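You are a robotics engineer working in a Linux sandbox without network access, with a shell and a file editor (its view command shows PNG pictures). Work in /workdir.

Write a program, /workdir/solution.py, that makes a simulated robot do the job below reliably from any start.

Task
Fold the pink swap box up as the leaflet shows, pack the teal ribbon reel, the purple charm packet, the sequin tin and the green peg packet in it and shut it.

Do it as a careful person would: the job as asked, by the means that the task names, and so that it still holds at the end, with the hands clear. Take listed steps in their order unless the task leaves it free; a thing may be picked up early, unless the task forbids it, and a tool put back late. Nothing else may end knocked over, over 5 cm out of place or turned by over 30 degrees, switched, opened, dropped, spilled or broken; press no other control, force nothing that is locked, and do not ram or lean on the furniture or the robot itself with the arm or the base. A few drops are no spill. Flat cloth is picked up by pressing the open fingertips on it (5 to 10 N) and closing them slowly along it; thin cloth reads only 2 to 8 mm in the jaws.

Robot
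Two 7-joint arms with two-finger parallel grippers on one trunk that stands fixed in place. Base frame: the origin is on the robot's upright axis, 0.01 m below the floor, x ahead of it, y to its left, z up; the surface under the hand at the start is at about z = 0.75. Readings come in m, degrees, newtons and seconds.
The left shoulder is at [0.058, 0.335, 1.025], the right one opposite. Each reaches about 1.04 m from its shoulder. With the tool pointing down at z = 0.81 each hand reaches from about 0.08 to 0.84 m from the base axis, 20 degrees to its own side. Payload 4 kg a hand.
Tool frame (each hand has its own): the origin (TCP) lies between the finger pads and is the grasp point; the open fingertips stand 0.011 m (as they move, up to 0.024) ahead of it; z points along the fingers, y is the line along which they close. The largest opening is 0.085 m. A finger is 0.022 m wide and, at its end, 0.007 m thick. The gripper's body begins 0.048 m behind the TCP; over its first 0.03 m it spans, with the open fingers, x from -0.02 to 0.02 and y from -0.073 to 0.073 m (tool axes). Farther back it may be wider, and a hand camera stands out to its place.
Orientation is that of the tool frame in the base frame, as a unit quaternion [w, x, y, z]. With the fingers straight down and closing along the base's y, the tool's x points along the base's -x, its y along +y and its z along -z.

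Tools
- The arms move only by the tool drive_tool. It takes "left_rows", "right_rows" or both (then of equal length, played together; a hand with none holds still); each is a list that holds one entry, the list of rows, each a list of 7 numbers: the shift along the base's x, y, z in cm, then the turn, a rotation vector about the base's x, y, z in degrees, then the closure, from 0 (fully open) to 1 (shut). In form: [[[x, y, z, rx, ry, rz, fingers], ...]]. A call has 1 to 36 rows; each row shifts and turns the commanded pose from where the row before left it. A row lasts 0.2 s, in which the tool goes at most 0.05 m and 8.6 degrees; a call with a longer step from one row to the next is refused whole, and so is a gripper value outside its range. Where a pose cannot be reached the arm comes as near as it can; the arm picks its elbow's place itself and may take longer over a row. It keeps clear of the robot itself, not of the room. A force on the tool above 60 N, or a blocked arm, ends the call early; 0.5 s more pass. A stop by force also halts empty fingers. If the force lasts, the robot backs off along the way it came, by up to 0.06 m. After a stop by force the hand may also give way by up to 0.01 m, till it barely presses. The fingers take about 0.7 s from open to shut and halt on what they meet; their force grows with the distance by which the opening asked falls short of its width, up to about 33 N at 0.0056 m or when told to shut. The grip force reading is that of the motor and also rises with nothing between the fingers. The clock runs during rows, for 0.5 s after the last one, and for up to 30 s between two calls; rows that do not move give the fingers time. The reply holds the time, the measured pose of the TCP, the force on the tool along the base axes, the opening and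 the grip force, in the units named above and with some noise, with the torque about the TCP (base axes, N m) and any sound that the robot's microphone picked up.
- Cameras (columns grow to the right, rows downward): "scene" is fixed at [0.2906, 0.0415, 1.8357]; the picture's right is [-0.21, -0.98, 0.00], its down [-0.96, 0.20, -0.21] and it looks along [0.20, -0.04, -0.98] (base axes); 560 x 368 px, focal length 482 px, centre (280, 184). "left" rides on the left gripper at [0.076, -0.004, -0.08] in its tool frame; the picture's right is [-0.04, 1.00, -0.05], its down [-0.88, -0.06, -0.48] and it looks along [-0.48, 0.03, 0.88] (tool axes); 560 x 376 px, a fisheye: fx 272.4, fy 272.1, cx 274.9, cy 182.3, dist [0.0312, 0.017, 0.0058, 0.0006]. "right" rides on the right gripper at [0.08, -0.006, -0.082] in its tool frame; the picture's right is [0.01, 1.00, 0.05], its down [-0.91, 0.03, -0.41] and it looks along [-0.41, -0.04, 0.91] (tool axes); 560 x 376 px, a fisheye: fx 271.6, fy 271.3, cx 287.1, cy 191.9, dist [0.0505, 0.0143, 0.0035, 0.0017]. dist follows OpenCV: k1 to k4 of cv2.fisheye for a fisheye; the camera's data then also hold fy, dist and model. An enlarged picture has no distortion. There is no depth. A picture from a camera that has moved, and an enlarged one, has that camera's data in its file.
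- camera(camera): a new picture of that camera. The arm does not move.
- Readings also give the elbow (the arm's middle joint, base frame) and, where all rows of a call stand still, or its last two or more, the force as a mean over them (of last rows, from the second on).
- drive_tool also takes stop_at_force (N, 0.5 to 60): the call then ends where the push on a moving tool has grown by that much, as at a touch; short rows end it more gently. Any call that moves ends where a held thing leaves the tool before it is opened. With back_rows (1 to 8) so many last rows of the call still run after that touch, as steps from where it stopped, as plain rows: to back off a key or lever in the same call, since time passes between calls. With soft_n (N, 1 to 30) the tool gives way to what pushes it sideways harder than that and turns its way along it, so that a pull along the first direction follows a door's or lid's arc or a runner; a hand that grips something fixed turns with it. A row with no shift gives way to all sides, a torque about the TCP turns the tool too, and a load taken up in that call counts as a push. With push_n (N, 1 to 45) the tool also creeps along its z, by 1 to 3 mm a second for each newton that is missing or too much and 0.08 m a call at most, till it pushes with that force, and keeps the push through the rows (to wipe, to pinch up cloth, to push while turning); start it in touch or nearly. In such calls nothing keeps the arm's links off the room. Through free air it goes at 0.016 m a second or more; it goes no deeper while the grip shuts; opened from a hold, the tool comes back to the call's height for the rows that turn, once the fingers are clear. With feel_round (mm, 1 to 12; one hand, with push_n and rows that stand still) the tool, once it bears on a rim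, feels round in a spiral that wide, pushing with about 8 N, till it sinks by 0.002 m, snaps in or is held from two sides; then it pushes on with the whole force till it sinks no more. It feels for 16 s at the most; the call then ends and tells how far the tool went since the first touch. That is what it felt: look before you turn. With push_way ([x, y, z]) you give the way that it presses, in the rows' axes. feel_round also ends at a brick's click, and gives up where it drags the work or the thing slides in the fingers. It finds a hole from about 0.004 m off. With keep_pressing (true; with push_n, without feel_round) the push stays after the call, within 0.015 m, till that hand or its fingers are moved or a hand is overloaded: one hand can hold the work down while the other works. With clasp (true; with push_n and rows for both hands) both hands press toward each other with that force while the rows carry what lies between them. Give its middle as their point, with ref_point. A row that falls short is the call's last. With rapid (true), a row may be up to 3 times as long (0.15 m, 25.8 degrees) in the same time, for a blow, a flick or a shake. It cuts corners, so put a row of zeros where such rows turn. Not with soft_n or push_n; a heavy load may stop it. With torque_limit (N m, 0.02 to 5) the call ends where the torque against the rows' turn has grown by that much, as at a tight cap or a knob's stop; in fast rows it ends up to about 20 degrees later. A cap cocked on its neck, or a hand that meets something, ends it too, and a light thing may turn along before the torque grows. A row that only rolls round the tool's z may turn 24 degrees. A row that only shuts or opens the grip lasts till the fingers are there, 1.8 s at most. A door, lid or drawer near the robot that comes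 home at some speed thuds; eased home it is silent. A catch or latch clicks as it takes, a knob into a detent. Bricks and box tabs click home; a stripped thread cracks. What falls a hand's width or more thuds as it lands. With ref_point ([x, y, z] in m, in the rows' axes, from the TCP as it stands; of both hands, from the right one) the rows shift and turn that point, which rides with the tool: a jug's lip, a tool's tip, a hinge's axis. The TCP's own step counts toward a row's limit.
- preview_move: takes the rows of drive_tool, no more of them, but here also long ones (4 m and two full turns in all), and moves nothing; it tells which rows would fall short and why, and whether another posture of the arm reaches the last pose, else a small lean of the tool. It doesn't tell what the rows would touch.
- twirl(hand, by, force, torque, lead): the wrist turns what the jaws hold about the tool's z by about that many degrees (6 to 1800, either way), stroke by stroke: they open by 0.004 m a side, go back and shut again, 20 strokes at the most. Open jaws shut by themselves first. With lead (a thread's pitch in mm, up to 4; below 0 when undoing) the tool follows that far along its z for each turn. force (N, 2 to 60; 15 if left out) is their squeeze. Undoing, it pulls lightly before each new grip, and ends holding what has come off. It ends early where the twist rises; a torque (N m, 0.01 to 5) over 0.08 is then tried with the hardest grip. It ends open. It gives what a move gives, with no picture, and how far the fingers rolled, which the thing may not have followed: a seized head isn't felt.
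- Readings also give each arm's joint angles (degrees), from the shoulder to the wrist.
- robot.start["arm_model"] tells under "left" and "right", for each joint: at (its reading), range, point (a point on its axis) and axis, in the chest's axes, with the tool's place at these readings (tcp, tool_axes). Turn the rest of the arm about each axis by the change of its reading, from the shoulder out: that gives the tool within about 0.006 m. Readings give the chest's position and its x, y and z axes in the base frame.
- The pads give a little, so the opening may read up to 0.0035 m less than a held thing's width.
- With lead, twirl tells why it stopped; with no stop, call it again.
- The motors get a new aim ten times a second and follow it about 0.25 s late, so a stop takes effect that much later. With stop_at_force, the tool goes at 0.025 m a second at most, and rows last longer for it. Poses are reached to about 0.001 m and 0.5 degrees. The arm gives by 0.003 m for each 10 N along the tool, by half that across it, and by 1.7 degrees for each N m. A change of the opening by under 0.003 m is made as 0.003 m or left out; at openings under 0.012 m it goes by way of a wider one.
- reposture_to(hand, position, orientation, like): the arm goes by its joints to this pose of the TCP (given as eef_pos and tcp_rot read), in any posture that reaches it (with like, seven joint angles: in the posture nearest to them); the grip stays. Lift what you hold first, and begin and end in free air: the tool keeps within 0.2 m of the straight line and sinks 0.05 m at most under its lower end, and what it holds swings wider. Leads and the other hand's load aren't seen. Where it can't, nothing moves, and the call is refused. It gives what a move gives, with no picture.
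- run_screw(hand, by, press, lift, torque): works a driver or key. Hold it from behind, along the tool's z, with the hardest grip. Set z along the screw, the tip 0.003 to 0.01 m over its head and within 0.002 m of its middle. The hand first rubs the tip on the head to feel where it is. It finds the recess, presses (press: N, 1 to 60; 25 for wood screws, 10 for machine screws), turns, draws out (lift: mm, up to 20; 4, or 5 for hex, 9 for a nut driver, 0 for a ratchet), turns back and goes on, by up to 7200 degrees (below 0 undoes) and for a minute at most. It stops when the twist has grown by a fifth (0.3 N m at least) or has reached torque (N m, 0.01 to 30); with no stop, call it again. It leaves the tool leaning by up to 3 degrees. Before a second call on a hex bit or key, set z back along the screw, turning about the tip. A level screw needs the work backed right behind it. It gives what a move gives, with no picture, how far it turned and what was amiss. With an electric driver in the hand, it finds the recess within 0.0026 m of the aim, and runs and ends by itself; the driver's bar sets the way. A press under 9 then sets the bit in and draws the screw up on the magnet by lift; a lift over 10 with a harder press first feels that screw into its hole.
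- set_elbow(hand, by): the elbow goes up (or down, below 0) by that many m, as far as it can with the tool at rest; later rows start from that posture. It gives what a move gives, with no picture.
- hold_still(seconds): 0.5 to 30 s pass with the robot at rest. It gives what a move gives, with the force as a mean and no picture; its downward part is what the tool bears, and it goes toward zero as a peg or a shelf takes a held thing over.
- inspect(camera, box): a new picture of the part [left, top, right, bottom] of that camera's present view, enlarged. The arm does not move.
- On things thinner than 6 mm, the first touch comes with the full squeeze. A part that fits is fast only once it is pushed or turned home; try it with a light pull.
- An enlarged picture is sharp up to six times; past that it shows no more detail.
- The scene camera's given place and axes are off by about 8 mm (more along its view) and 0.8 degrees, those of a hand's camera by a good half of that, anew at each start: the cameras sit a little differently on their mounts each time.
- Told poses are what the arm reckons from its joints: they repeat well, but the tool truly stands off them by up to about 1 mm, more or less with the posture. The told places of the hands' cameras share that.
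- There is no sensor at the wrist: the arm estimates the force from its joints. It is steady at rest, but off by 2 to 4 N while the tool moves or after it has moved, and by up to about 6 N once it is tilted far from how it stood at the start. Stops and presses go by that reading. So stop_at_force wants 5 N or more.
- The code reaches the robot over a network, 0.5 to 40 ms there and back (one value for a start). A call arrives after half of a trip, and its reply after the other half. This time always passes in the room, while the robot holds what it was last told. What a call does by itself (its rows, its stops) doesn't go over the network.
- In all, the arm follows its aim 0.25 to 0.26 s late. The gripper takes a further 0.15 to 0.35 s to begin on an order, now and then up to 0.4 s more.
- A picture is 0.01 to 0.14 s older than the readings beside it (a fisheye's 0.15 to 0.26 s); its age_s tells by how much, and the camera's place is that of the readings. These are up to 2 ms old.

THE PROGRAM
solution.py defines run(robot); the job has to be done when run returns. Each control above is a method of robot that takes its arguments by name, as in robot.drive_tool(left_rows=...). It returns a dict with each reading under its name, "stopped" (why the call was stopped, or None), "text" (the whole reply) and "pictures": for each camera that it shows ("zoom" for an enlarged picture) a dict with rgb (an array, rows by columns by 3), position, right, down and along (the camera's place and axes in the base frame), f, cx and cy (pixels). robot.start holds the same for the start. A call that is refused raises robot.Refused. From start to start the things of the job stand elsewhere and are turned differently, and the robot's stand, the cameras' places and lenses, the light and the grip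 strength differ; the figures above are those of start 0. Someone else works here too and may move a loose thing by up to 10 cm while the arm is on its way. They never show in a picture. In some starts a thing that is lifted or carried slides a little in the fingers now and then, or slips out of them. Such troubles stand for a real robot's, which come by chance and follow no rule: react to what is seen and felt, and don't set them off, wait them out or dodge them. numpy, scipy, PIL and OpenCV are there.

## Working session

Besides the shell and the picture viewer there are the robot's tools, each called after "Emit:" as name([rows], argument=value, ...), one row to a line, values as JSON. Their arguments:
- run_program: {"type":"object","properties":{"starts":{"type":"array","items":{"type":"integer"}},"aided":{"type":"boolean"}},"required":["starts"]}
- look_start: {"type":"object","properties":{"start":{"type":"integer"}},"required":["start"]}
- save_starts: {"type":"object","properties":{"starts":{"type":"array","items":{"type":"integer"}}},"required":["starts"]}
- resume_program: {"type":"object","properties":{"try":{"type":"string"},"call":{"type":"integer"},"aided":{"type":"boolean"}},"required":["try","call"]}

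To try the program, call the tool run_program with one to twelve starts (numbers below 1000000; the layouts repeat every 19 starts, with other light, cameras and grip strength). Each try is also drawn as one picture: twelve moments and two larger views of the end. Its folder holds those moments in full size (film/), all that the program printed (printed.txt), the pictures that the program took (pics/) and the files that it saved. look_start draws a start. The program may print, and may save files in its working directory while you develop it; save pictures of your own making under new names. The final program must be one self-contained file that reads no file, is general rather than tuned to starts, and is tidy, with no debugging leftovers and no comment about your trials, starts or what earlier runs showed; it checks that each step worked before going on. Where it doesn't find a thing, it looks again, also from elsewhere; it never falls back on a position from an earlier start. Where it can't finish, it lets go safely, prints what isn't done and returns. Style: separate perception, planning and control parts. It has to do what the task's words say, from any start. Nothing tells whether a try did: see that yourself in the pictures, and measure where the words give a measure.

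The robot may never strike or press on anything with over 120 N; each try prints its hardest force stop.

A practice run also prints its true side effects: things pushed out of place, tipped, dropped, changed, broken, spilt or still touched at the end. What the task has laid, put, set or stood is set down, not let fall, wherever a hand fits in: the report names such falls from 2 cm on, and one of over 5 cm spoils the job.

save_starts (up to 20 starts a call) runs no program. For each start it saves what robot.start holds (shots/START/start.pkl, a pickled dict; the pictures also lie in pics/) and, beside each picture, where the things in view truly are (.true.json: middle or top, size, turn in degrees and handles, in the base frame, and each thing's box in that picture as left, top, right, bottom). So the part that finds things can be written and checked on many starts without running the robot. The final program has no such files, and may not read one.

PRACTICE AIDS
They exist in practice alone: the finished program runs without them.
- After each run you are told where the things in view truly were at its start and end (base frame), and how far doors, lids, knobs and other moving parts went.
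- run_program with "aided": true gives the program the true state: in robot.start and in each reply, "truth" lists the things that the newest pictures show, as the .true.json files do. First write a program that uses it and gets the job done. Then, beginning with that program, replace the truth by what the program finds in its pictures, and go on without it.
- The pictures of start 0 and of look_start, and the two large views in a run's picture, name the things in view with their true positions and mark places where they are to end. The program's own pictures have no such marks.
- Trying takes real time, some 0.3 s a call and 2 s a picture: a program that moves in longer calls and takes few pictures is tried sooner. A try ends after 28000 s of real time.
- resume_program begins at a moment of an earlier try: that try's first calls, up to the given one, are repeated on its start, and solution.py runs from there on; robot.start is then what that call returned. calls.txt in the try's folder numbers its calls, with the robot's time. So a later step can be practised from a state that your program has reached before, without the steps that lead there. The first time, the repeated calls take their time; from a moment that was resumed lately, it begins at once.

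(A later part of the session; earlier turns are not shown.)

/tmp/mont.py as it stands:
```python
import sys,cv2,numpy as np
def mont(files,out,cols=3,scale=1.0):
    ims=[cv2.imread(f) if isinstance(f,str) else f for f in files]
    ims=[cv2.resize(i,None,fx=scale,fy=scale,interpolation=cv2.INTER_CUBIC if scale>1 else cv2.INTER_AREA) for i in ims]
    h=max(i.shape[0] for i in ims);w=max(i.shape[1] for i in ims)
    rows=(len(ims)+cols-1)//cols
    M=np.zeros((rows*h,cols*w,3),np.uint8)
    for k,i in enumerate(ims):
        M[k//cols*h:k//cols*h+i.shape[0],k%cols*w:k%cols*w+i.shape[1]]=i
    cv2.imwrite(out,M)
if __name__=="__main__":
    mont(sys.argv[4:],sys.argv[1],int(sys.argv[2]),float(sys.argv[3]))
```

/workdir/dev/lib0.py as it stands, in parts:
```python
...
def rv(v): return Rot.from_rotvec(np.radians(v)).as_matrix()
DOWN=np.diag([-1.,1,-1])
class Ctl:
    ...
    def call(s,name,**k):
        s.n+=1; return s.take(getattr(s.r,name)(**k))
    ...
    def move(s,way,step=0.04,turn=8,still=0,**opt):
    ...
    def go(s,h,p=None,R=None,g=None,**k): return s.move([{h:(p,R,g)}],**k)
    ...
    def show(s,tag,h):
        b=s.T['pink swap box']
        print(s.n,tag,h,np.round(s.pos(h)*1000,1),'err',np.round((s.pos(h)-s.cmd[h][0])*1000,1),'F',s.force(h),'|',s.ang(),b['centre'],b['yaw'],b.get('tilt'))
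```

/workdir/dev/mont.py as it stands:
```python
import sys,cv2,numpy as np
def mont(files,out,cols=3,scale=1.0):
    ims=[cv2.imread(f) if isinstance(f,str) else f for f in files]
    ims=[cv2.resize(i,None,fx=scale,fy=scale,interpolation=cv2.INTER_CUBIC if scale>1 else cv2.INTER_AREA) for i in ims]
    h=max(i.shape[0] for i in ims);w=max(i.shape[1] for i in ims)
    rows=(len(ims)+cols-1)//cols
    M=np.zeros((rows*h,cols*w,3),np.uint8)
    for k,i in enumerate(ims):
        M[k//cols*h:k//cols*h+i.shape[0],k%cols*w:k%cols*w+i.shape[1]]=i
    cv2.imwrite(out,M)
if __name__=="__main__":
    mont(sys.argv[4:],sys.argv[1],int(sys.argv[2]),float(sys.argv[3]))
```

```bash
cd /workdir; cat runs/003*/printed.txt; ls runs/003*/pics | head -20
```

```text
time_s: 2.5
left_eef_pos: [0.6225, 0.0971, 0.8095]
left_tcp_rot: [0.0, -0.03, 1.0, 0.0]
left_contact_force: [-0.8, 0.6, -0.5]
left_mean force: [-0.25, 0.42, -1.22]
left_ft_torque: [-0.03, -0.03, 0.1]
left_finger_gap: 0.0
left_grasp_force: 25.2
left_joint angles: [4.7, 60.0, -40.9, 65.9, 38.0, 66.9, 131.4]
left_elbow: [0.422, 0.307, 1.2391]
right_eef_pos: [0.4958, -0.1913, 0.9493]
right_tcp_rot: [-0.001, -0.03, 1.0, 0.0]
right_contact_force: [0.5, 0.2, 0.2]
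right_mean force: [0.64, 0.26, 0.02]
right_ft_torque: [-0.02, -0.04, 0.03]
right_finger_gap: 0.0
right_grasp_force: 26.8
right_joint angles: [-6.5, 30.2, -36.9, 91.5, 19.4, 65.0, 148.4]
right_elbow: [0.2661, -0.36, 1.3901]
left joints allow a turn about the tool's z of: [50.0, -360.0]
right joints allow a turn about the tool's z of: [360.0, -70.0]
chest position: [0.0001, -0.0001, 1.0248]
chest axes: [[1.0, 0.0, 0.0], [0.0, 1.0, 0.0], [0.0, 0.0, 1.0]] dict_keys(['stopped', 'text', 'time_s', 'left_eef_pos', 'left_tcp_rot', 'left_contact_force', 'left_mean force', 'left_ft_torque', 'left_finger_gap', 'left_grasp_force', 'left_joint angles', 'left_elbow', 'right_eef_pos', 'right_tcp_rot', 'right_contact_force', 'right_mean force', 'right_ft_torque', 'right_finger_gap', 'right_grasp_force', 'right_joint angles', 'right_elbow', "left joints allow a turn about the tool's z of", "right joints allow a turn about the tool's z of", 'chest position', 'chest axes', 'truth', 'pictures']) dict_keys([]) 1.8860688209533691
  stopped: stopped in row 21 (left hand): the force on the tool changed by as much as was asked; the commanded pose now lies on the row's line, as far along as the tool got
3 touch left [622.9  97.2 773.6] err [0. 0. 0.] F [-0.2  1.8  0. ] |  [0.48, 0.058, 0.751] -176.0 0
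time_s: 8.0
left_eef_pos: [0.6229, 0.0972, 0.7736]
left_tcp_rot: [0.0, -0.03, 1.0, 0.0]
left_contact_force: [-0.2, 1.8, 0.0]
left_ft_torque: [0.08, 0.11, -0.16]
left_finger_gap: 0.0
left_grasp_force: 25.5
left_joint angles: [5.0, 62.7, -39.5, 67.0, 39.3, 63.2, 130.5]
left_elbow: [0.431, 0.304, 1.2219]
right_eef_pos: [0.4958, -0.1913, 0.9495]
right_tcp_rot: [-0.001, -0.03, 1.0, 0.0]
right_contact_force: [0.3, 0.1, -0.2]
right_ft_torque: [-0.02, -0.07, 0.04]
right_finger_gap: 0.0
right_grasp_force: 26.7
right_joint angles: [-6.5, 30.2, -36.9, 91.4, 19.4, 65.0, 148.4]
right_elbow: [0.2661, -0.36, 1.3901]
left joints allow a turn about the tool's z of: [50.0, -360.0]
chest position: [0.0001, -0.0001, 1.0248]
chest axes: [[1.0, 0.0, 0.0], [0.0, 1.0, 0.0], [0.0, 0.0, 1.0]]
stopped in row 21 (left hand): the force on the tool changed by as much as was asked; the commanded pose now lies on the row's line, as far along as the tool got
4 up left [623.1  97.1 774.6] err [ 0.2 -0.1  0. ] F [-0.6  0.7 -1.1] |  [0.48, 0.058, 0.751] -176.0 0
5 up left [623.1  97.1 776. ] err [ 0.2 -0.1  0.4] F [-0.6  1.1 -1. ] |  [0.48, 0.058, 0.751] -176.0 0
6 up left [623.1  97.1 776.9] err [ 0.2 -0.1  0.3] F [-1.4  2.2 -0.3] |  [0.48, 0.058, 0.751] -176.0 0
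7 up left [623.3  97.4 778.1] err [0.4 0.2 0.5] F [-0.1  1.6  0.2] |  [0.48, 0.058, 0.751] -176.0 0
8 up left [623.1  97.1 789.6] err [ 0.2  0.1 -0.4] F [ 2.9 -1.1 -1.3] |  [0.48, 0.058, 0.751] -176.0 0
  stopped: stopped in row 19 (left hand): the force on the tool changed by as much as was asked; the commanded pose now lies on the row's line, as far along as the tool got
10 touch left [593.1  95.7 776.6] err [0. 0. 0.] F [ 0.8 -0.1 -0.9] |  [0.48, 0.058, 0.751] -176.0 0
11 up left [592.9  95.6 777.8] err [-0.2 -0.1  0.2] F [ 0.1 -0.9 -2.6] |  [0.48, 0.058, 0.751] -176.0 0
12 up left [593.3  95.5 778.8] err [ 0.2 -0.2  0.2] F [ 1.2  0.3 -2.3] |  [0.48, 0.058, 0.751] -176.0 0
13 up left [593.2  95.5 779.9] err [ 0.1 -0.2  0.3] F [ 1.4 -0.6 -2.2] |  [0.48, 0.058, 0.751] -176.0 0
14 up left [593.1  95.8 780.8] err [0.  0.1 0.2] F [ 0.8 -0.4 -1.8] |  [0.48, 0.058, 0.751] -176.0 0
15 up left [592.6  94.3 790.3] err [-0.3 -0.8  0.3] F [-0.4  0.8 -2.1] |  [0.48, 0.058, 0.751] -176.0 0
20.45174527168274
000_left.json
000_left.png
000_right.json
000_right.png
000_scene.json
000_scene.png
```

```bash
cd /workdir; cat > dev/e2.py <<'E'
def run(robot):
    C=Ctl(robot); t0=time.time()
    c=np.array([0.48,0.058,0.7497]); a=np.radians(93.57); u=np.array([np.cos(a),np.sin(a),0]); v=np.array([-u[1],u[0],0]); z=np.array([0,0,1.])
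    B=lambda x,y,h: c+(x*u+y*v+h*z)/1000
    R=rv([0,0,3.57])@DOWN
    Rp=rv(-v*30)@R
    print(Rp[:,2])
    tip=lambda p,R,o=(0,0,24): p-R@np.array(o)/1000
    r=C.move([{'left':(tip(B(40,-136,20),R,(11,0,24)),R,1),'right':(tip(B(-70,-30,20),Rp),Rp,1)}],still=3)
    r=C.go('right',tip(B(-70,-30,0),Rp),step=0.002,stop_at_force=6); C.show('pin','right')
    C.go('right',C.cmd['right'][0]-z*0.004,still=2); C.show('pin','right')
    C.go('left',tip(B(40,-136,0.6),R,(11,0,24)),step=0.01); C.show('down','left')
    for y in (-132,-131,-130,-129,-128):
        C.go('left',tip(B(40,y,0.6),R,(11,0,24)),still=2); C.show(f'in {y}','left')
    for th in (5,10,20,30,40):
        t=np.radians(th); rr=46.5
        C.go('left',tip(B(40,-81.5-rr*np.cos(t),0.6+rr*np.sin(t)),R,(11,0,24)),step=0.002,still=2); C.show(f'arc {th}','left')
    C.call('camera',camera='left')
    C.go('left',tip(B(40,-140,30),R,(11,0,24)),still=2); C.show(f'off','left')
    C.call('hold_still',seconds=5); C.show(f'off','left')
    C.call('camera',camera='scene')
E
cat dev/lib0.py dev/e2.py > solution.py
```

```text
(no output)
```

Emit:
run_program(starts=[0], aided=true)

```text
start 0: the program ran to its end; ended at 29 s after 18 calls; force stops 0; side effects: swap box is still touched; picture: runs/004_start0/film.png
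truly, at the start (base frame, m): pink swap box middle [0.48, 0.058, 0.751], turned -176.0 degrees; teal ribbon reel middle [0.595, 0.382, 0.759], turned 146.0 degrees; pink swap box inside top [0.48, 0.057, 0.753], turned -176.0 degrees; purple charm packet middle [0.643, -0.376, 0.759], turned -118.0 degrees; sequin tin middle [0.426, 0.412, 0.76], turned 52.0 degrees; green peg packet middle [0.497, -0.311, 0.758], turned 176.0 degrees; pink swap box wall top middle [0.471, 0.196, 0.751], turned to -0.0 degrees (shut 90.0, open 0.0); pink swap box inner wall middle [0.47, 0.223, 0.751], turned to 0.0 degrees (shut 90.0, open 0.0); pink swap box front wall middle [0.473, 0.169, 0.751], turned to -0.0 degrees (shut 90.0, open 0.0); pink swap box left front ear middle [0.578, 0.177, 0.751], turned to -0.0 degrees (shut 90.0, open 0.0); pink swap box right front ear middle [0.368, 0.164, 0.751], turned to -0.0 degrees (shut 90.0, open 0.0); pink swap box right lid wing middle [0.398, -0.167, 0.751], turned to 0.0 degrees (shut 90.0, open 0.0); pink swap box lid middle [0.493, -0.158, 0.751], turned to 0.0 degrees (shut 90.0, open 0.0); pink swap box left side middle [0.585, 0.065, 0.751], turned to 0.0 degrees (shut 90.0, open 0.0); pink swap box lid flap middle [0.5, -0.258, 0.751], turned to 0.0 degrees (shut 90.0, open 0.0); pink swap box right back ear middle [0.382, -0.058, 0.751], turned to 0.0 degrees (shut 90.0, open 0.0)
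truly, at the end (base frame, m): pink swap box middle [0.48, 0.059, 0.751], turned -176.0 degrees; teal ribbon reel middle [0.595, 0.382, 0.759], turned 146.0 degrees; pink swap box inside top [0.48, 0.057, 0.753], turned -176.0 degrees; purple charm packet middle [0.643, -0.376, 0.759], turned -118.0 degrees; sequin tin middle [0.426, 0.412, 0.76], turned 52.0 degrees; green peg packet middle [0.497, -0.311, 0.758], turned 176.0 degrees; pink swap box back wall middle [0.487, -0.052, 0.751], turned to 0.0 degrees (shut 90.0, open 0.0); pink swap box left side middle [0.585, 0.066, 0.752], turned to 1.0 degrees (shut 90.0, open 0.0); pink swap box left back ear middle [0.593, -0.044, 0.752], turned to 0.0 degrees (shut 90.0, open 0.0); pink swap box left front ear middle [0.578, 0.178, 0.752], turned to -0.0 degrees (shut 90.0, open 0.0); pink swap box lid middle [0.495, -0.157, 0.751], turned to -0.0 degrees (shut 90.0, open 0.0); pink swap box right back ear middle [0.382, -0.058, 0.751], turned to 0.0 degrees (shut 90.0, open 0.0); pink swap box left lid wing middle [0.59, -0.154, 0.751], turned to 0.0 degrees (shut 90.0, open 0.0); pink swap box right side middle [0.374, 0.051, 0.751], turned to 0.0 degrees (shut 90.0, open 0.0); pink swap box front wall middle [0.472, 0.169, 0.751], turned to -0.0 degrees (shut 90.0, open 0.0); pink swap box right lid wing middle [0.399, -0.167, 0.751], turned to -0.0 degrees (shut 90.0, open 0.0)
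truly, parts that move: pink swap box wall top turns from 90 (shut) to 0 (open) degrees: -0 at the start, -0 to -0 on the way, -0 at the end; pink swap box inner wall turns from 90 (shut) to 0 (open) degrees: 0 at the start, 0 to 0 on the way, 0 at the end; pink swap box front wall turns from 90 (shut) to 0 (open) degrees: -0 at the start, -0 to -0 on the way, -0 at the end; pink swap box left front ear turns from 90 (shut) to 0 (open) degrees: -0 at the start, -0 to -0 on the way, -0 at the end; pink swap box right front ear turns from 90 (shut) to 0 (open) degrees: -0 at the start, -0 to -0 on the way, -0 at the end; pink swap box right lid wing turns from 90 (shut) to 0 (open) degrees: 0 at the start, 0 to 0 on the way, -0 at the end; pink swap box lid turns from 90 (shut) to 0 (open) degrees: 0 at the start, 0 to 0 on the way, -0 at the end; pink swap box left side turns from 90 (shut) to 0 (open) degrees: 0 at the start, 0 to 1 on the way, 1 at the end
[-0.03113397  0.49902973 -0.8660254 ]
  stopped: stopped in row 10 (right hand): the force on the tool changed by as much as was asked; the commanded pose now lies on the row's line, as far along as the tool got
2 pin right [515.  -21.5 775.7] err [0. 0. 0.] F [2.2 0.8 0.8] |  [0.48, 0.058, 0.751] -176.0 0
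3 pin right [514.6 -21.3 775.1] err [-0.4  0.2  3.4] F [ 0.6 -0.4  6.8] |  [0.48, 0.058, 0.751] -176.0 0
4 down left [624.2 107.6 774.8] err [-0.   0.5  0.5] F [-1.3 -0.1 -1.6] |  [0.48, 0.058, 0.751] -176.0 0
5 in -132 left [620.3 107.8 775. ] err [0.1 1.  0.7] F [-0.7  0.5 -1.2] |  [0.48, 0.058, 0.751] -176.0 0
6 in -131 left [619.3 108.  775. ] err [0.1 1.2 0.7] F [ 0.1  0.8 -2.3] |  [0.48, 0.058, 0.751] -176.0 0
7 in -130 left [617.7 107.  775.5] err [-0.5  0.3  1.2] F [ 1.1  0.3 -0.5] |  [0.48, 0.058, 0.751] -176.0 0
8 in -129 left [617.7 107.  775.4] err [0.5 0.4 1.1] F [ 1.   0.3 -0.5] |  [0.48, 0.058, 0.751] -176.0 0
9 in -128 left [617.1 107.5 775.4] err [0.9 0.9 1.1] F [3.6 0.  0.1] |  [0.48, 0.059, 0.751] -176.0 0
10 arc 5 left [616.3 106.9 778.8] err [0.2 0.3 0.4] F [-0.4  0.8 -2.7] | left side=1 [0.48, 0.059, 0.751] -176.0 0
11 arc 10 left [615.3 107.1 783.4] err [-0.2  0.6  1. ] F [ 0.6 -0.3 -3. ] | left side=1 [0.48, 0.059, 0.751] -176.0 0
12 arc 20 left [613.2 107.2 790.7] err [-0.2  0.8  0.5] F [ 0.5  0.2 -2.4] | left side=1 [0.48, 0.059, 0.751] -176.0 0
13 arc 30 left [610.4 106.9 798.7] err [0.4 0.7 1.1] F [ 1.9 -1.4 -1.5] | left side=1 [0.48, 0.059, 0.751] -176.0 0
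14 arc 40 left [605.1 106.5 805.4] err [-0.3  0.6  1.2] F [-0.8 -0.7 -2.8] | left side=1 [0.48, 0.059, 0.751] -176.0 0
16 off left [628.  108.4 804.5] err [-0.2  1.1  0.8] F [-0.2  0.3 -0.7] | left side=1 [0.48, 0.059, 0.751] -176.0 0
17 off left [628.  108.4 804.6] err [-0.2  1.1  0.9] F [-0.1  0.2 -0.8] | left side=1 [0.48, 0.059, 0.751] -176.0 0
```

```bash
cd /workdir; cat > dev/e2.py <<'E'
def run(robot):
    C=Ctl(robot); t0=time.time()
    c=np.array([0.48,0.058,0.7497]); a=np.radians(93.57); u=np.array([np.cos(a),np.sin(a),0]); v=np.array([-u[1],u[0],0]); z=np.array([0,0,1.])
    B=lambda x,y,h: c+(x*u+y*v+h*z)/1000
    R=rv([0,0,3.57])@DOWN
    Rp=rv(-v*40)@R
    tip=lambda p,R,o=(0,0,24): p-R@np.array(o)/1000
    r=C.move([{'left':(tip(B(20,-136,20),R,(11,0,24)),R,1),'right':(tip(B(-70,-30,20),Rp),Rp,1)}],still=3)
    r=C.go('right',tip(B(-70,-30,0),Rp),step=0.002,stop_at_force=6); C.show('pin','right')
    C.go('right',C.cmd['right'][0]-z*0.009,still=2); C.show('pin','right')
    C.go('left',tip(B(20,-136,-1),R,(11,0,24)),step=0.01); C.show('down','left')
    for y in (-130,-128,-126,-124):
        C.go('left',tip(B(20,y,-1),R,(11,0,24)),still=2); C.show(f'in {y}','left')
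    for th in (3,6,10,20,30,40):
        t=np.radians(th); rr=42.5
        C.go('left',tip(B(20,-81.5-rr*np.cos(t),-1+rr*np.sin(t)),R,(11,0,24)),step=0.002,still=2); C.show(f'arc {th}','left')
    C.call('camera',camera='left')
    C.call('camera',camera='right')
    C.go('left',tip(B(20,-140,30),R,(11,0,24)),still=2); C.show(f'off','left')
    C.call('hold_still',seconds=5); C.show(f'off','left')
E
cat dev/lib0.py dev/e2.py > solution.py
```

```text
(no output)
```

Emit:
run_program(starts=[0], aided=true)

```text
start 0: the program ran to its end; ended at 28 s after 18 calls; force stops 0; side effects: swap box is still touched; picture: runs/005_start0/film.png
truly, at the start (base frame, m): pink swap box middle [0.48, 0.058, 0.751], turned -176.0 degrees; teal ribbon reel middle [0.595, 0.382, 0.759], turned 146.0 degrees; pink swap box inside top [0.48, 0.057, 0.753], turned -176.0 degrees; purple charm packet middle [0.643, -0.376, 0.759], turned -118.0 degrees; sequin tin middle [0.426, 0.412, 0.76], turned 52.0 degrees; green peg packet middle [0.497, -0.311, 0.758], turned 176.0 degrees; pink swap box wall top middle [0.471, 0.196, 0.751], turned to -0.0 degrees (shut 90.0, open 0.0); pink swap box inner wall middle [0.47, 0.223, 0.751], turned to 0.0 degrees (shut 90.0, open 0.0); pink swap box front wall middle [0.473, 0.169, 0.751], turned to -0.0 degrees (shut 90.0, open 0.0); pink swap box left front ear middle [0.578, 0.177, 0.751], turned to -0.0 degrees (shut 90.0, open 0.0); pink swap box right front ear middle [0.368, 0.164, 0.751], turned to -0.0 degrees (shut 90.0, open 0.0); pink swap box right lid wing middle [0.398, -0.167, 0.751], turned to 0.0 degrees (shut 90.0, open 0.0); pink swap box lid middle [0.493, -0.158, 0.751], turned to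 0.0 degrees (shut 90.0, open 0.0); pink swap box left side middle [0.585, 0.065, 0.751], turned to 0.0 degrees (shut 90.0, open 0.0); pink swap box lid flap middle [0.5, -0.258, 0.751], turned to 0.0 degrees (shut 90.0, open 0.0); pink swap box right back ear middle [0.382, -0.058, 0.751], turned to 0.0 degrees (shut 90.0, open 0.0)
truly, at the end (base frame, m): pink swap box middle [0.476, 0.059, 0.751], turned -174.0 degrees; teal ribbon reel middle [0.595, 0.382, 0.759], turned 146.0 degrees; pink swap box inside top [0.477, 0.057, 0.753], turned -174.0 degrees; purple charm packet middle [0.643, -0.376, 0.759], turned -118.0 degrees; sequin tin middle [0.426, 0.412, 0.76], turned 52.0 degrees; green peg packet middle [0.497, -0.311, 0.758], turned 176.0 degrees; pink swap box back wall middle [0.487, -0.051, 0.751], turned to 0.0 degrees (shut 90.0, open 0.0); pink swap box left side middle [0.582, 0.069, 0.751], turned to 0.0 degrees (shut 90.0, open 0.0); pink swap box left back ear middle [0.592, -0.04, 0.752], turned to 1.0 degrees (shut 90.0, open 0.0); pink swap box left front ear middle [0.57, 0.181, 0.752], turned to 0.3 degrees (shut 90.0, open 0.0); pink swap box lid middle [0.498, -0.156, 0.751], turned to -0.0 degrees (shut 90.0, open 0.0); pink swap box right back ear middle [0.382, -0.061, 0.752], turned to 0.9 degrees (shut 90.0, open 0.0); pink swap box left lid wing middle [0.593, -0.15, 0.751], turned to 0.0 degrees (shut 90.0, open 0.0); pink swap box right side middle [0.371, 0.048, 0.751], turned to 0.0 degrees (shut 90.0, open 0.0); pink swap box right lid wing middle [0.403, -0.169, 0.751], turned to 0.0 degrees (shut 90.0, open 0.0); pink swap box front wall middle [0.465, 0.169, 0.751], turned to 0.2 degrees (shut 90.0, open 0.0)
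truly, parts that move: pink swap box wall top turns from 90 (shut) to 0 (open) degrees: -0 at the start, -0 to -0 on the way, -0 at the end; pink swap box inner wall turns from 90 (shut) to 0 (open) degrees: 0 at the start, 0 to 0 on the way, 0 at the end; pink swap box front wall turns from 90 (shut) to 0 (open) degrees: -0 at the start, -0 to 0.2 on the way, 0.2 at the end; pink swap box left front ear turns from 90 (shut) to 0 (open) degrees: -0 at the start, -0 to 0.3 on the way, 0.3 at the end; pink swap box right front ear turns from 90 (shut) to 0 (open) degrees: -0 at the start, -0 to -0 on the way, -0 at the end; pink swap box right lid wing turns from 90 (shut) to 0 (open) degrees: 0 at the start, 0 to 0 on the way, 0 at the end; pink swap box lid turns from 90 (shut) to 0 (open) degrees: 0 at the start, 0 to 0 on the way, -0 at the end; pink swap box left side turns from 90 (shut) to 0 (open) degrees: 0 at the start, 0 to 9.7 on the way, 0 at the end
  stopped: stopped in row 10 (right hand): the force on the tool changed by as much as was asked; the commanded pose now lies on the row's line, as far along as the tool got
2 pin right [515.6 -25.5 774.1] err [0. 0. 0.] F [3.  1.4 0.8] |  [0.48, 0.058, 0.751] -176.0 0
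3 pin right [515.5 -25.6 773.3] err [-0.1 -0.1  8.2] F [-0.2 -1.5 15.9] |  [0.48, 0.058, 0.751] -176.0 0
4 down left [625.4  87.3 773.7] err [-0.1  0.2  1. ] F [-0.9  0.1 -0.1] |  [0.48, 0.058, 0.751] -176.0 0
5 in -130 left [619.5  87.1 773.6] err [0.  0.4 0.9] F [0.  0.3 0.3] |  [0.48, 0.059, 0.751] -176.0 0
6 in -128 left [618.8  87.1 773.7] err [1.3 0.5 1. ] F [ 1.6  2.1 -0.2] |  [0.48, 0.059, 0.751] -176.0 0
7 in -126 left [618.3  87.5 773.8] err [2.8 1.  1.1] F [ 5.4  0.9 -1.1] |  [0.48, 0.059, 0.751] -176.0 0
8 in -124 left [617.2  88.5 773.6] err [3.7 2.1 0.9] F [ 6.7  1.9 -1.2] |  [0.479, 0.059, 0.751] -176.0 0
9 arc 3 left [616.7  88.8 774.9] err [ 3.3  2.4 -0. ] F [ 5.8  3.  -2.5] | left side=1 [0.479, 0.059, 0.751] -176.0 0
10 arc 6 left [616.   89.1 776.8] err [ 2.7  2.7 -0.3] F [ 6.5  2.8 -2.9] | left side=4 [0.478, 0.059, 0.751] -176.0 0
11 arc 10 left [615.6  89.5 779.2] err [ 2.8  3.2 -0.9] F [ 5.7  1.7 -4.2] | left side=6 [0.478, 0.059, 0.752] -175.0 0
12 arc 20 left [614.1  89.7 786.5] err [ 3.2  3.5 -0.7] F [ 7.8  1.8 -4.7] | back wall=2 left side=10 left back ear=2 right back ear=2 [0.477, 0.058, 0.755] -175.0 2
13 arc 30 left [607.3  87.  794.8] err [-0.5  1.   0.8] F [ 1.7 -1.4 -1.2] | left back ear=1 right back ear=1 [0.476, 0.058, 0.751] -174.0 0
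14 arc 40 left [603.4  86.2 800.6] err [-0.2  0.5  0.6] F [-1.  -0.4 -1.5] | left back ear=1 right back ear=1 [0.476, 0.059, 0.751] -174.0 0
17 off left [629.1  87.7 804.5] err [-0.4  0.3  0.8] F [ 0.3 -0.4 -0.7] | left back ear=1 right back ear=1 [0.476, 0.059, 0.751] -174.0 0
18 off left [629.   87.7 804.3] err [-0.5  0.3  0.6] F [ 0.2 -0.4 -0.8] | left back ear=1 right back ear=1 [0.476, 0.059, 0.751] -174.0 0
```

```bash
cd /workdir; cat > dev/e2.py <<'E'
def run(robot):
    C=Ctl(robot); t0=time.time()
    c=np.array([0.48,0.058,0.7497]); a=np.radians(93.57); u=np.array([np.cos(a),np.sin(a),0]); v=np.array([-u[1],u[0],0]); z=np.array([0,0,1.])
    B=lambda x,y,h: c+(x*u+y*v+h*z)/1000
    R=rv([0,0,3.57])@DOWN
    Rp=rv(-v*45)@R
    tip=lambda p,R,o=(0,0,24): p-R@np.array(o)/1000
    L=lambda y,h: tip(B(0,y,h),R,(11,0,24))
    r=C.move([{'left':(L(-136,20),R,1),'right':(tip(B(0,25,20),Rp),Rp,1)}],still=3)
    r=C.go('right',tip(B(0,25,0),Rp),step=0.002,stop_at_force=6); C.show('pin','right')
    C.go('right',C.cmd['right'][0]-z*0.011,still=2); C.show('pin','right')
    C.go('left',L(-136,-1),step=0.01); C.show('down','left')
    C.go('left',L(-123,-1),still=2,step=0.003); C.show(f'in','left')
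    for th in (10,20,30,40,50):
        t=np.radians(th); rr=42
        C.go('left',L(-81.5-rr*np.cos(t),-1+rr*np.sin(t)),step=0.002,still=2); C.show(f'arc {th}','left')
    C.call('camera',camera='left')
    C.call('camera',camera='right')
    C.go('left',L(-140,25),step=0.01,still=2); C.show(f'off','left')
    for y in (-95,-83,-73,-63,-50):
        C.move([{'left':(L(-135,5),)},{'left':(L(-115,10),)},{'left':(L(-95,25),)},{'left':(L(y,30),)}],step=0.005,still=3); C.show(f'push {y}','left')
        C.go('left',L(-135,25),step=0.01,still=2); C.show(f'off','left')
        if y in (-83,-50): C.call('hold_still',seconds=15); C.show(f'wait','left')
    C.call('camera',camera='left')
    C.call('camera',camera='right')
E
cat dev/lib0.py dev/e2.py > solution.py
```

```text
(no output)
```

Emit:
run_program(starts=[0], aided=true)

```text
start 0: the program ran to its end; ended at 88 s after 27 calls; force stops 0; side effects: swap box is still touched; picture: runs/006_start0/film.png
truly, at the start (base frame, m): pink swap box middle [0.48, 0.058, 0.751], turned -176.0 degrees; teal ribbon reel middle [0.595, 0.382, 0.759], turned 146.0 degrees; pink swap box inside top [0.48, 0.057, 0.753], turned -176.0 degrees; purple charm packet middle [0.643, -0.376, 0.759], turned -118.0 degrees; sequin tin middle [0.426, 0.412, 0.76], turned 52.0 degrees; green peg packet middle [0.497, -0.311, 0.758], turned 176.0 degrees; pink swap box wall top middle [0.471, 0.196, 0.751], turned to -0.0 degrees (shut 90.0, open 0.0); pink swap box inner wall middle [0.47, 0.223, 0.751], turned to 0.0 degrees (shut 90.0, open 0.0); pink swap box front wall middle [0.473, 0.169, 0.751], turned to -0.0 degrees (shut 90.0, open 0.0); pink swap box left front ear middle [0.578, 0.177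, 0.751], turned to -0.0 degrees (shut 90.0, open 0.0); pink swap box right front ear middle [0.368, 0.164, 0.751], turned to -0.0 degrees (shut 90.0, open 0.0); pink swap box right lid wing middle [0.398, -0.167, 0.751], turned to 0.0 degrees (shut 90.0, open 0.0); pink swap box lid middle [0.493, -0.158, 0.751], turned to 0.0 degrees (shut 90.0, open 0.0); pink swap box left side middle [0.585, 0.065, 0.751], turned to 0.0 degrees (shut 90.0, open 0.0); pink swap box lid flap middle [0.5, -0.258, 0.751], turned to 0.0 degrees (shut 90.0, open 0.0); pink swap box right back ear middle [0.382, -0.058, 0.751], turned to 0.0 degrees (shut 90.0, open 0.0)
truly, at the end (base frame, m): pink swap box middle [0.48, 0.06, 0.751], turned -176.0 degrees; teal ribbon reel middle [0.595, 0.382, 0.759], turned 146.0 degrees; pink swap box inside top [0.48, 0.058, 0.753], turned -176.0 degrees; purple charm packet middle [0.643, -0.376, 0.759], turned -118.0 degrees; sequin tin middle [0.426, 0.412, 0.76], turned 52.0 degrees; green peg packet middle [0.497, -0.311, 0.758], turned 176.0 degrees; pink swap box left side middle [0.569, 0.067, 0.774], turned to 70.5 degrees (shut 90.0, open 0.0); pink swap box right side middle [0.374, 0.052, 0.751], turned to 0.0 degrees (shut 90.0, open 0.0); pink swap box back wall middle [0.488, -0.05, 0.751], turned to 0.0 degrees (shut 90.0, open 0.0); pink swap box left back ear middle [0.577, -0.043, 0.774], turned to -0.8 degrees (shut 90.0, open 0.0); pink swap box right back ear middle [0.383, -0.058, 0.751], turned to 0.0 degrees (shut 90.0, open 0.0); pink swap box left front ear middle [0.561, 0.179, 0.774], turned to -0.8 degrees (shut 90.0, open 0.0); pink swap box front wall middle [0.471, 0.17, 0.751], turned to -0.0 degrees (shut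 90.0, open 0.0); pink swap box right front ear middle [0.366, 0.164, 0.751], turned to -0.0 degrees (shut 90.0, open 0.0); pink swap box wall top middle [0.469, 0.198, 0.751], turned to -0.0 degrees (shut 90.0, open 0.0); pink swap box inner wall middle [0.467, 0.225, 0.751], turned to -0.0 degrees (shut 90.0, open 0.0)
truly, parts that move: pink swap box wall top turns from 90 (shut) to 0 (open) degrees: -0 at the start, -0 to -0 on the way, -0 at the end; pink swap box inner wall turns from 90 (shut) to 0 (open) degrees: 0 at the start, 0 to 0 on the way, -0 at the end; pink swap box front wall turns from 90 (shut) to 0 (open) degrees: -0 at the start, -0 to -0 on the way, -0 at the end; pink swap box left front ear turns from 90 (shut) to 0 (open) degrees: -0 at the start, -0.8 to -0 on the way, -0.8 at the end; pink swap box right front ear turns from 90 (shut) to 0 (open) degrees: -0 at the start, -0 to -0 on the way, -0 at the end; pink swap box right lid wing turns from 90 (shut) to 0 (open) degrees: 0 at the start, 0 to 0 on the way, 0 at the end; pink swap box lid turns from 90 (shut) to 0 (open) degrees: 0 at the start, 0 to 0 on the way, -0 at the end; pink swap box left side turns from 90 (shut) to 0 (open) degrees: 0 at the start, 0 to 134.6 on the way, 70.5 at the end
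.9] F [ 0.5 -0.7 21.4] |  [0.48, 0.058, 0.751] -176.0 0
4 down left [625.5  67.1 773.6] err [-1.2 -0.1  0.9] F [-2.2  0.6 -1.3] |  [0.48, 0.059, 0.751] -176.0 0
5 in left [619.3  67.  774.6] err [5.6 0.7 1.9] F [11.   0.1 -0.8] | left side=1 [0.48, 0.059, 0.751] -176.0 0
6 arc 10 left [618.4  67.7 780.3] err [4.8 1.4 0.3] F [10.9 -0.3 -2.1] | left side=8 [0.479, 0.059, 0.751] -176.0 0
7 arc 20 left [616.1  68.1 787.7] err [4.4 1.9 0.6] F [12.6 -1.  -2. ] | left side=16 [0.479, 0.059, 0.751] -176.0 0
8 arc 30 left [613.7  68.3 795.1] err [5.1 2.3 1.4] F [ 9.5  0.6 -2.7] | left side=26 [0.479, 0.059, 0.751] -176.0 0
9 arc 40 left [609.5  68.1 802.1] err [5.1 2.3 2.4] F [10.7  0.8 -0.7] | left side=35 [0.479, 0.059, 0.751] -176.0 0
10 arc 50 left [604.6  67.9 808. ] err [5.3 2.5 3.1] F [10.9  1.9 -0.3] | left side=44 [0.479, 0.059, 0.751] -176.0 0
13 off left [629.7  67.7 799.2] err [-1.   0.3  0.5] F [ 2.4  0.6 -0.4] | left side=18 [0.479, 0.059, 0.751] -176.0 0
14 push -95 left [589.9  64.9 809.7] err [4.1 0.3 6. ] F [ 7.5 -0.1  3.5] | left side=67 [0.479, 0.059, 0.751] -176.0 0
15 off left [624.9  67.4 798.8] err [-0.8  0.3  0.1] F [-1.   1.1 -0.8] | left side=32 [0.479, 0.059, 0.751] -176.0 0
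16 push -83 left [575.3  64.4 805.9] err [1.5 0.5 2.2] F [ 1.5  1.3 -1.2] | left side=86 [0.479, 0.06, 0.751] -176.0 0
17 off left [624.2  67.7 799.4] err [-1.5  0.6  0.7] F [ 0.2  0.1 -3.5] | left side=43 [0.479, 0.06, 0.751] -176.0 0
18 wait left [624.3  67.7 799.6] err [-1.4  0.6  0.9] F [ 0.1  0.3 -3.6] | left side=43 [0.479, 0.06, 0.751] -176.0 0
19 push -73 left [565.1  65.7 804.1] err [1.3 2.5 0.4] F [ 6.  -0.9 -5.3] | left side=104 [0.479, 0.06, 0.751] -176.0 0
20 off left [623.7  68.4 799.6] err [-2.   1.3  0.9] F [ 0.  -0.9 -0.1] | left side=52 [0.479, 0.06, 0.751] -176.0 0
21 push -63 left [554.2  64.8 805.3] err [0.3 2.2 1.6] F [ 7.8  0.4 -2. ] | left side=121 [0.479, 0.06, 0.751] -176.0 0
22 off left [623.9  69.6 799.5] err [-1.8  2.5  0.8] F [ 0.9 -0.3 -2.5] | left side=62 [0.479, 0.06, 0.751] -176.0 0
23 push -50 left [542.   64.5 806.8] err [1.1 2.7 3.1] F [ 5.8 -0.8 -1.8] | left side=135 left back ear=-1 left front ear=-1 [0.479, 0.06, 0.751] -176.0 0
24 off left [623.6  70.  799.4] err [-2.1  2.9  0.7] F [ 0.2  1.3 -3.9] | left side=70 left back ear=-1 left front ear=-1 [0.479, 0.06, 0.751] -176.0 0
25 wait left [623.6  70.  799.6] err [-2.1  2.9  0.9] F [ 0.   1.2 -3.9] | left side=70 left back ear=-1 left front ear=-1 [0.48, 0.06, 0.751] -176.0 0
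```

```bash
cd /workdir
cat > dev/e3.py <<'E'
def run(robot):
    C=Ctl(robot); t0=time.time()
    c=np.array([0.48,0.058,0.7497]); a=np.radians(93.57); u=np.array([np.cos(a),np.sin(a),0]); v=np.array([-u[1],u[0],0]); z=np.array([0,0,1.])
    B=lambda x,y,h: c+(x*u+y*v+h*z)/1000
    R=rv([0,0,3.57])@DOWN
    tip=lambda p,R,o=(0,0,24): p-R@np.array(o)/1000
    L=lambda y,h: tip(B(0,y,h),R,(11,0,24))
    for y,h,w in ((-50,30,0),(-50,30,15),(-38,20,0),(-35,10,0),(-35,2,0),(-35,-2,5)):
        C.move([{'left':(L(-95,30),)},{'left':(L(-50,30),)},{'left':(L(y,h),)}],step=0.008,still=3); 
        if w: C.call('hold_still',seconds=w)
        C.show(f'push {y} {h} {w}','left')
        C.move([{'left':(L(-50,30),)},{'left':(L(-125,30),)}],step=0.01,still=2); C.show(f'off','left')
    C.call('camera',camera='left')
    C.call('camera',camera='right')
E
cat dev/lib0.py dev/e3.py > solution.py
```

```text
(no output)
```

Emit:
resume_program(try="006_start0", call=25, aided=true)

```text
start 0: the program ran to its end; ended at 149 s after 16 calls; force stops 0; side effects: swap box is still touched; picture: runs/007_start0/film.png
truly, at the start (base frame, m): pink swap box middle [0.48, 0.058, 0.751], turned -176.0 degrees; teal ribbon reel middle [0.595, 0.382, 0.759], turned 146.0 degrees; pink swap box inside top [0.48, 0.057, 0.753], turned -176.0 degrees; purple charm packet middle [0.643, -0.376, 0.759], turned -118.0 degrees; sequin tin middle [0.426, 0.412, 0.76], turned 52.0 degrees; green peg packet middle [0.497, -0.311, 0.758], turned 176.0 degrees; pink swap box wall top middle [0.471, 0.196, 0.751], turned to -0.0 degrees (shut 90.0, open 0.0); pink swap box inner wall middle [0.47, 0.223, 0.751], turned to 0.0 degrees (shut 90.0, open 0.0); pink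 swap box front wall middle [0.473, 0.169, 0.751], turned to -0.0 degrees (shut 90.0, open 0.0); pink swap box left front ear middle [0.578, 0.177, 0.751], turned to -0.0 degrees (shut 90.0, open 0.0); pink swap box right front ear middle [0.368, 0.164, 0.751], turned to -0.0 degrees (shut 90.0, open 0.0); pink swap box right lid wing middle [0.398, -0.167, 0.751], turned to 0.0 degrees (shut 90.0, open 0.0); pink swap box lid middle [0.493, -0.158, 0.751], turned to 0.0 degrees (shut 90.0, open 0.0); pink swap box left side middle [0.585, 0.065, 0.751], turned to 0.0 degrees (shut 90.0, open 0.0); pink swap box lid flap middle [0.5, -0.258, 0.751], turned to 0.0 degrees (shut 90.0, open 0.0); pink swap box right back ear middle [0.382, -0.058, 0.751], turned to 0.0 degrees (shut 90.0, open 0.0)
truly, at the end (base frame, m): pink swap box middle [0.479, 0.06, 0.751], turned -176.0 degrees; teal ribbon reel middle [0.595, 0.382, 0.759], turned 146.0 degrees; pink swap box inside top [0.479, 0.058, 0.753], turned -176.0 degrees; purple charm packet middle [0.643, -0.376, 0.759], turned -118.0 degrees; sequin tin middle [0.426, 0.412, 0.76], turned 52.0 degrees; green peg packet middle [0.497, -0.311, 0.758], turned 176.0 degrees; pink swap box left side middle [0.558, 0.066, 0.775], turned to 96.2 degrees (shut 90.0, open 0.0); pink swap box right side middle [0.374, 0.052, 0.751], turned to 0.0 degrees (shut 90.0, open 0.0); pink swap box back wall middle [0.488, -0.05, 0.751], turned to 0.0 degrees (shut 90.0, open 0.0); pink swap box left back ear middle [0.584, -0.035, 0.777], turned to -44.6 degrees (shut 90.0, open 0.0); pink swap box left front ear middle [0.57, 0.171, 0.778], turned to -44.5 degrees (shut 90.0, open 0.0); pink swap box right back ear middle [0.382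, -0.058, 0.751], turned to 0.0 degrees (shut 90.0, open 0.0); pink swap box front wall middle [0.471, 0.171, 0.751], turned to -0.0 degrees (shut 90.0, open 0.0); pink swap box right front ear middle [0.366, 0.164, 0.751], turned to -0.0 degrees (shut 90.0, open 0.0); pink swap box wall top middle [0.469, 0.198, 0.751], turned to -0.0 degrees (shut 90.0, open 0.0); pink swap box inner wall middle [0.467, 0.225, 0.751], turned to -0.0 degrees (shut 90.0, open 0.0)
truly, parts that move: pink swap box wall top turns from 90 (shut) to 0 (open) degrees: -0 at the start, -0 to -0 on the way, -0 at the end; pink swap box inner wall turns from 90 (shut) to 0 (open) degrees: 0 at the start, 0 to 0 on the way, -0 at the end; pink swap box front wall turns from 90 (shut) to 0 (open) degrees: -0 at the start, -0 to -0 on the way, -0 at the end; pink swap box left front ear turns from 90 (shut) to 0 (open) degrees: -0 at the start, -78.9 to -0 on the way, -44.5 at the end; pink swap box right front ear turns from 90 (shut) to 0 (open) degrees: -0 at the start, -0 to -0 on the way, -0 at the end; pink swap box right lid wing turns from 90 (shut) to 0 (open) degrees: 0 at the start, 0 to 0 on the way, 0 at the end; pink swap box lid turns from 90 (shut) to 0 (open) degrees: 0 at the start, 0 to 0 on the way, -0 at the end; pink swap box left side turns from 90 (shut) to 0 (open) degrees: 0 at the start, 0 to 161.6 on the way, 96.2 at the end
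1 push -50 30 0 left [543.9  62.3 804.5] err [3.  0.5 0.8] F [ 6.1 -1.2 -0.5] | left side=135 left back ear=-2 left front ear=-2 [0.48, 0.06, 0.751] -176.0 0
2 off left [616.2  66.5 803.3] err [ 0.5  0.  -0.4] F [-0.4 -0.7 -1.3] | left side=75 left back ear=-1 left front ear=-1 [0.48, 0.06, 0.751] -176.0 0
4 push -50 30 15 left [543.8  62.  804.5] err [2.9 0.2 0.8] F [ 5.7  0.9 -1.4] | left side=135 left back ear=-2 left front ear=-2 [0.479, 0.06, 0.751] -176.0 0
5 off left [615.9  65.7 802.9] err [ 0.2 -0.8 -0.8] F [ 0.6  0.4 -3.7] | left side=80 left back ear=-1 left front ear=-1 [0.479, 0.06, 0.751] -176.0 0
6 push -38 20 0 left [539.   61.2 799.5] err [10.1  0.1  5.8] F [13.4  1.1  3. ] | left side=144 left back ear=-21 left front ear=-21 [0.479, 0.06, 0.751] -176.0 0
7 off left [616.5  65.7 803. ] err [ 0.8 -0.8 -0.7] F [ 1.6 -0.2 -2.2] | left side=83 left back ear=-7 left front ear=-7 [0.479, 0.06, 0.751] -176.0 0
8 push -35 10 0 left [536.2  60.8 793.8] err [10.3 -0.1 10.1] F [12.3  2.4  9.8] | left side=153 left back ear=-49 left front ear=-49 [0.479, 0.06, 0.751] -176.0 0
9 off left [616.8  65.8 802.9] err [ 1.1 -0.7 -0.8] F [-1.3  1.3 -0.6] | left side=87 left back ear=-29 left front ear=-29 [0.479, 0.06, 0.751] -176.0 0
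10 push -35 2 0 left [533.5  60.1 789.2] err [ 7.6 -0.8 13.5] F [ 8.2  3.3 19.2] | left side=161 left back ear=-79 left front ear=-79 [0.479, 0.06, 0.751] -176.0 0
11 off left [616.5  65.2 803.6] err [ 0.8 -1.3 -0.1] F [ 0.   0.6 -1.5] | left side=91 left back ear=-38 left front ear=-38 [0.479, 0.06, 0.751] -176.0 0
13 push -35 -2 5 left [533.4  59.2 788.9] err [ 7.5 -1.7 17.2] F [ 3.9  4.4 25.5] | left side=162 left back ear=-79 left front ear=-79 [0.479, 0.06, 0.751] -176.0 0
14 off left [617.2  65.4 803.7] err [ 1.5 -1.1 -0. ] F [ 0.3  1.2 -2. ] | left side=96 left back ear=-45 left front ear=-44 [0.479, 0.06, 0.751] -176.0 0
```

```bash
cd /workdir; ls runs/007*/pics; python3 dev/mont.py v/a.png 2 1.4 $(ls runs/007*/pics/*.png | tail -2) $(ls runs/007*/film/*.png | tail -3|head -2)
```

```text
058_left.json
058_left.png
059_right.json
059_right.png
```

View /workdir/v/a.png

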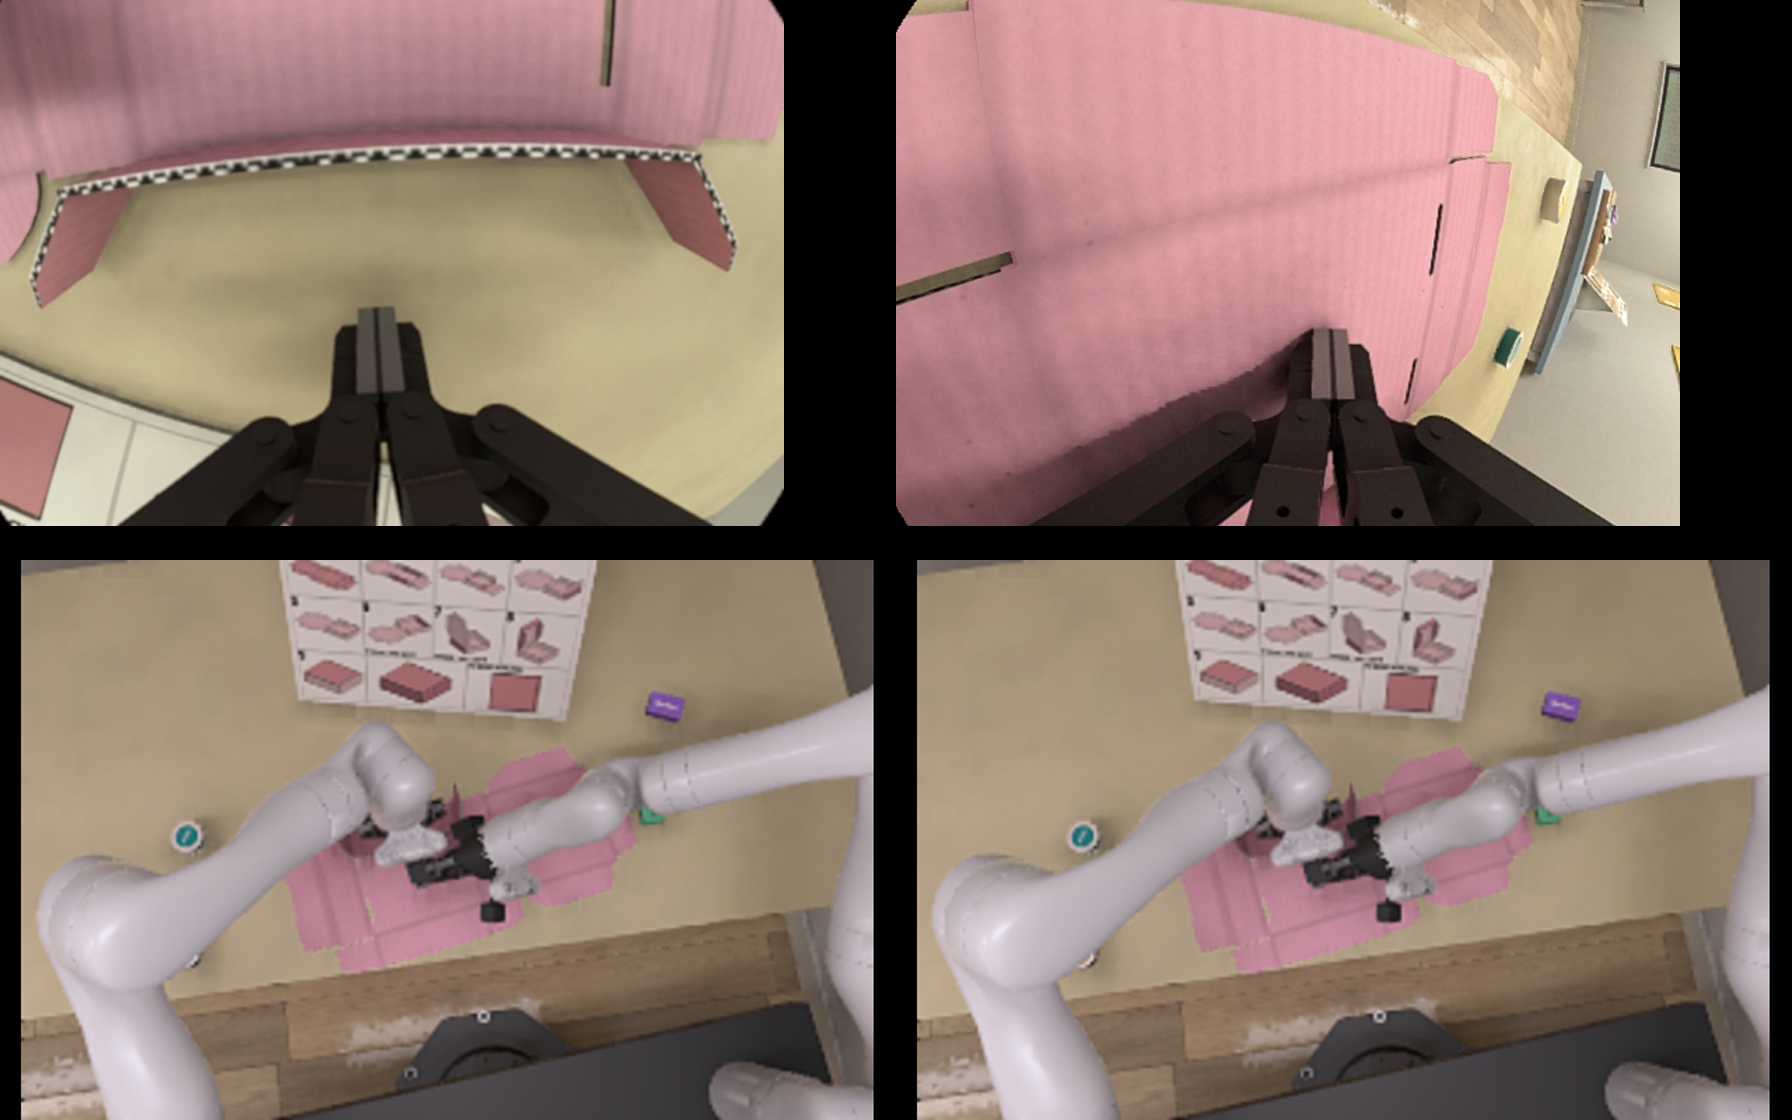

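```bash
cd /workdir; cat > dev/e3.py <<'E'
def run(robot):
    C=Ctl(robot); t0=time.time()
    c=np.array([0.48,0.058,0.7497]); a=np.radians(93.57); u=np.array([np.cos(a),np.sin(a),0]); v=np.array([-u[1],u[0],0]); z=np.array([0,0,1.])
    B=lambda x,y,h: c+(x*u+y*v+h*z)/1000
    R=rv([0,0,3.57])@DOWN
    tip=lambda p,R,o=(0,0,24): p-R@np.array(o)/1000
    L=lambda y,h: tip(B(0,y,h),R,(11,0,24))
    for w in (0,0,0,0,0,0,30,30,0,0):
        C.move([{'left':(L(-50,30),)}],step=0.02); 
        if w: C.call('hold_still',seconds=w)
        a=C.T['left side']['now']
        C.move([{'left':(L(-115,30),)}],step=0.02); print(w,a,C.T['left side']['now'])
    C.move([{'left':(L(-115,60),)},{'left':(L(-50,60),)},{'left':(L(-50,30),)}],step=0.02)
    for y in (-70,-80,-90):
        C.move([{'left':(L(y,25),)}],step=0.02); a=C.T['left side']['now']
        C.move([{'left':(L(-50,30),)}],step=0.02); print('back',a,C.T['left side']['now'])
E
cat dev/lib0.py dev/e3.py > solution.py
```

```text
(no output)
```

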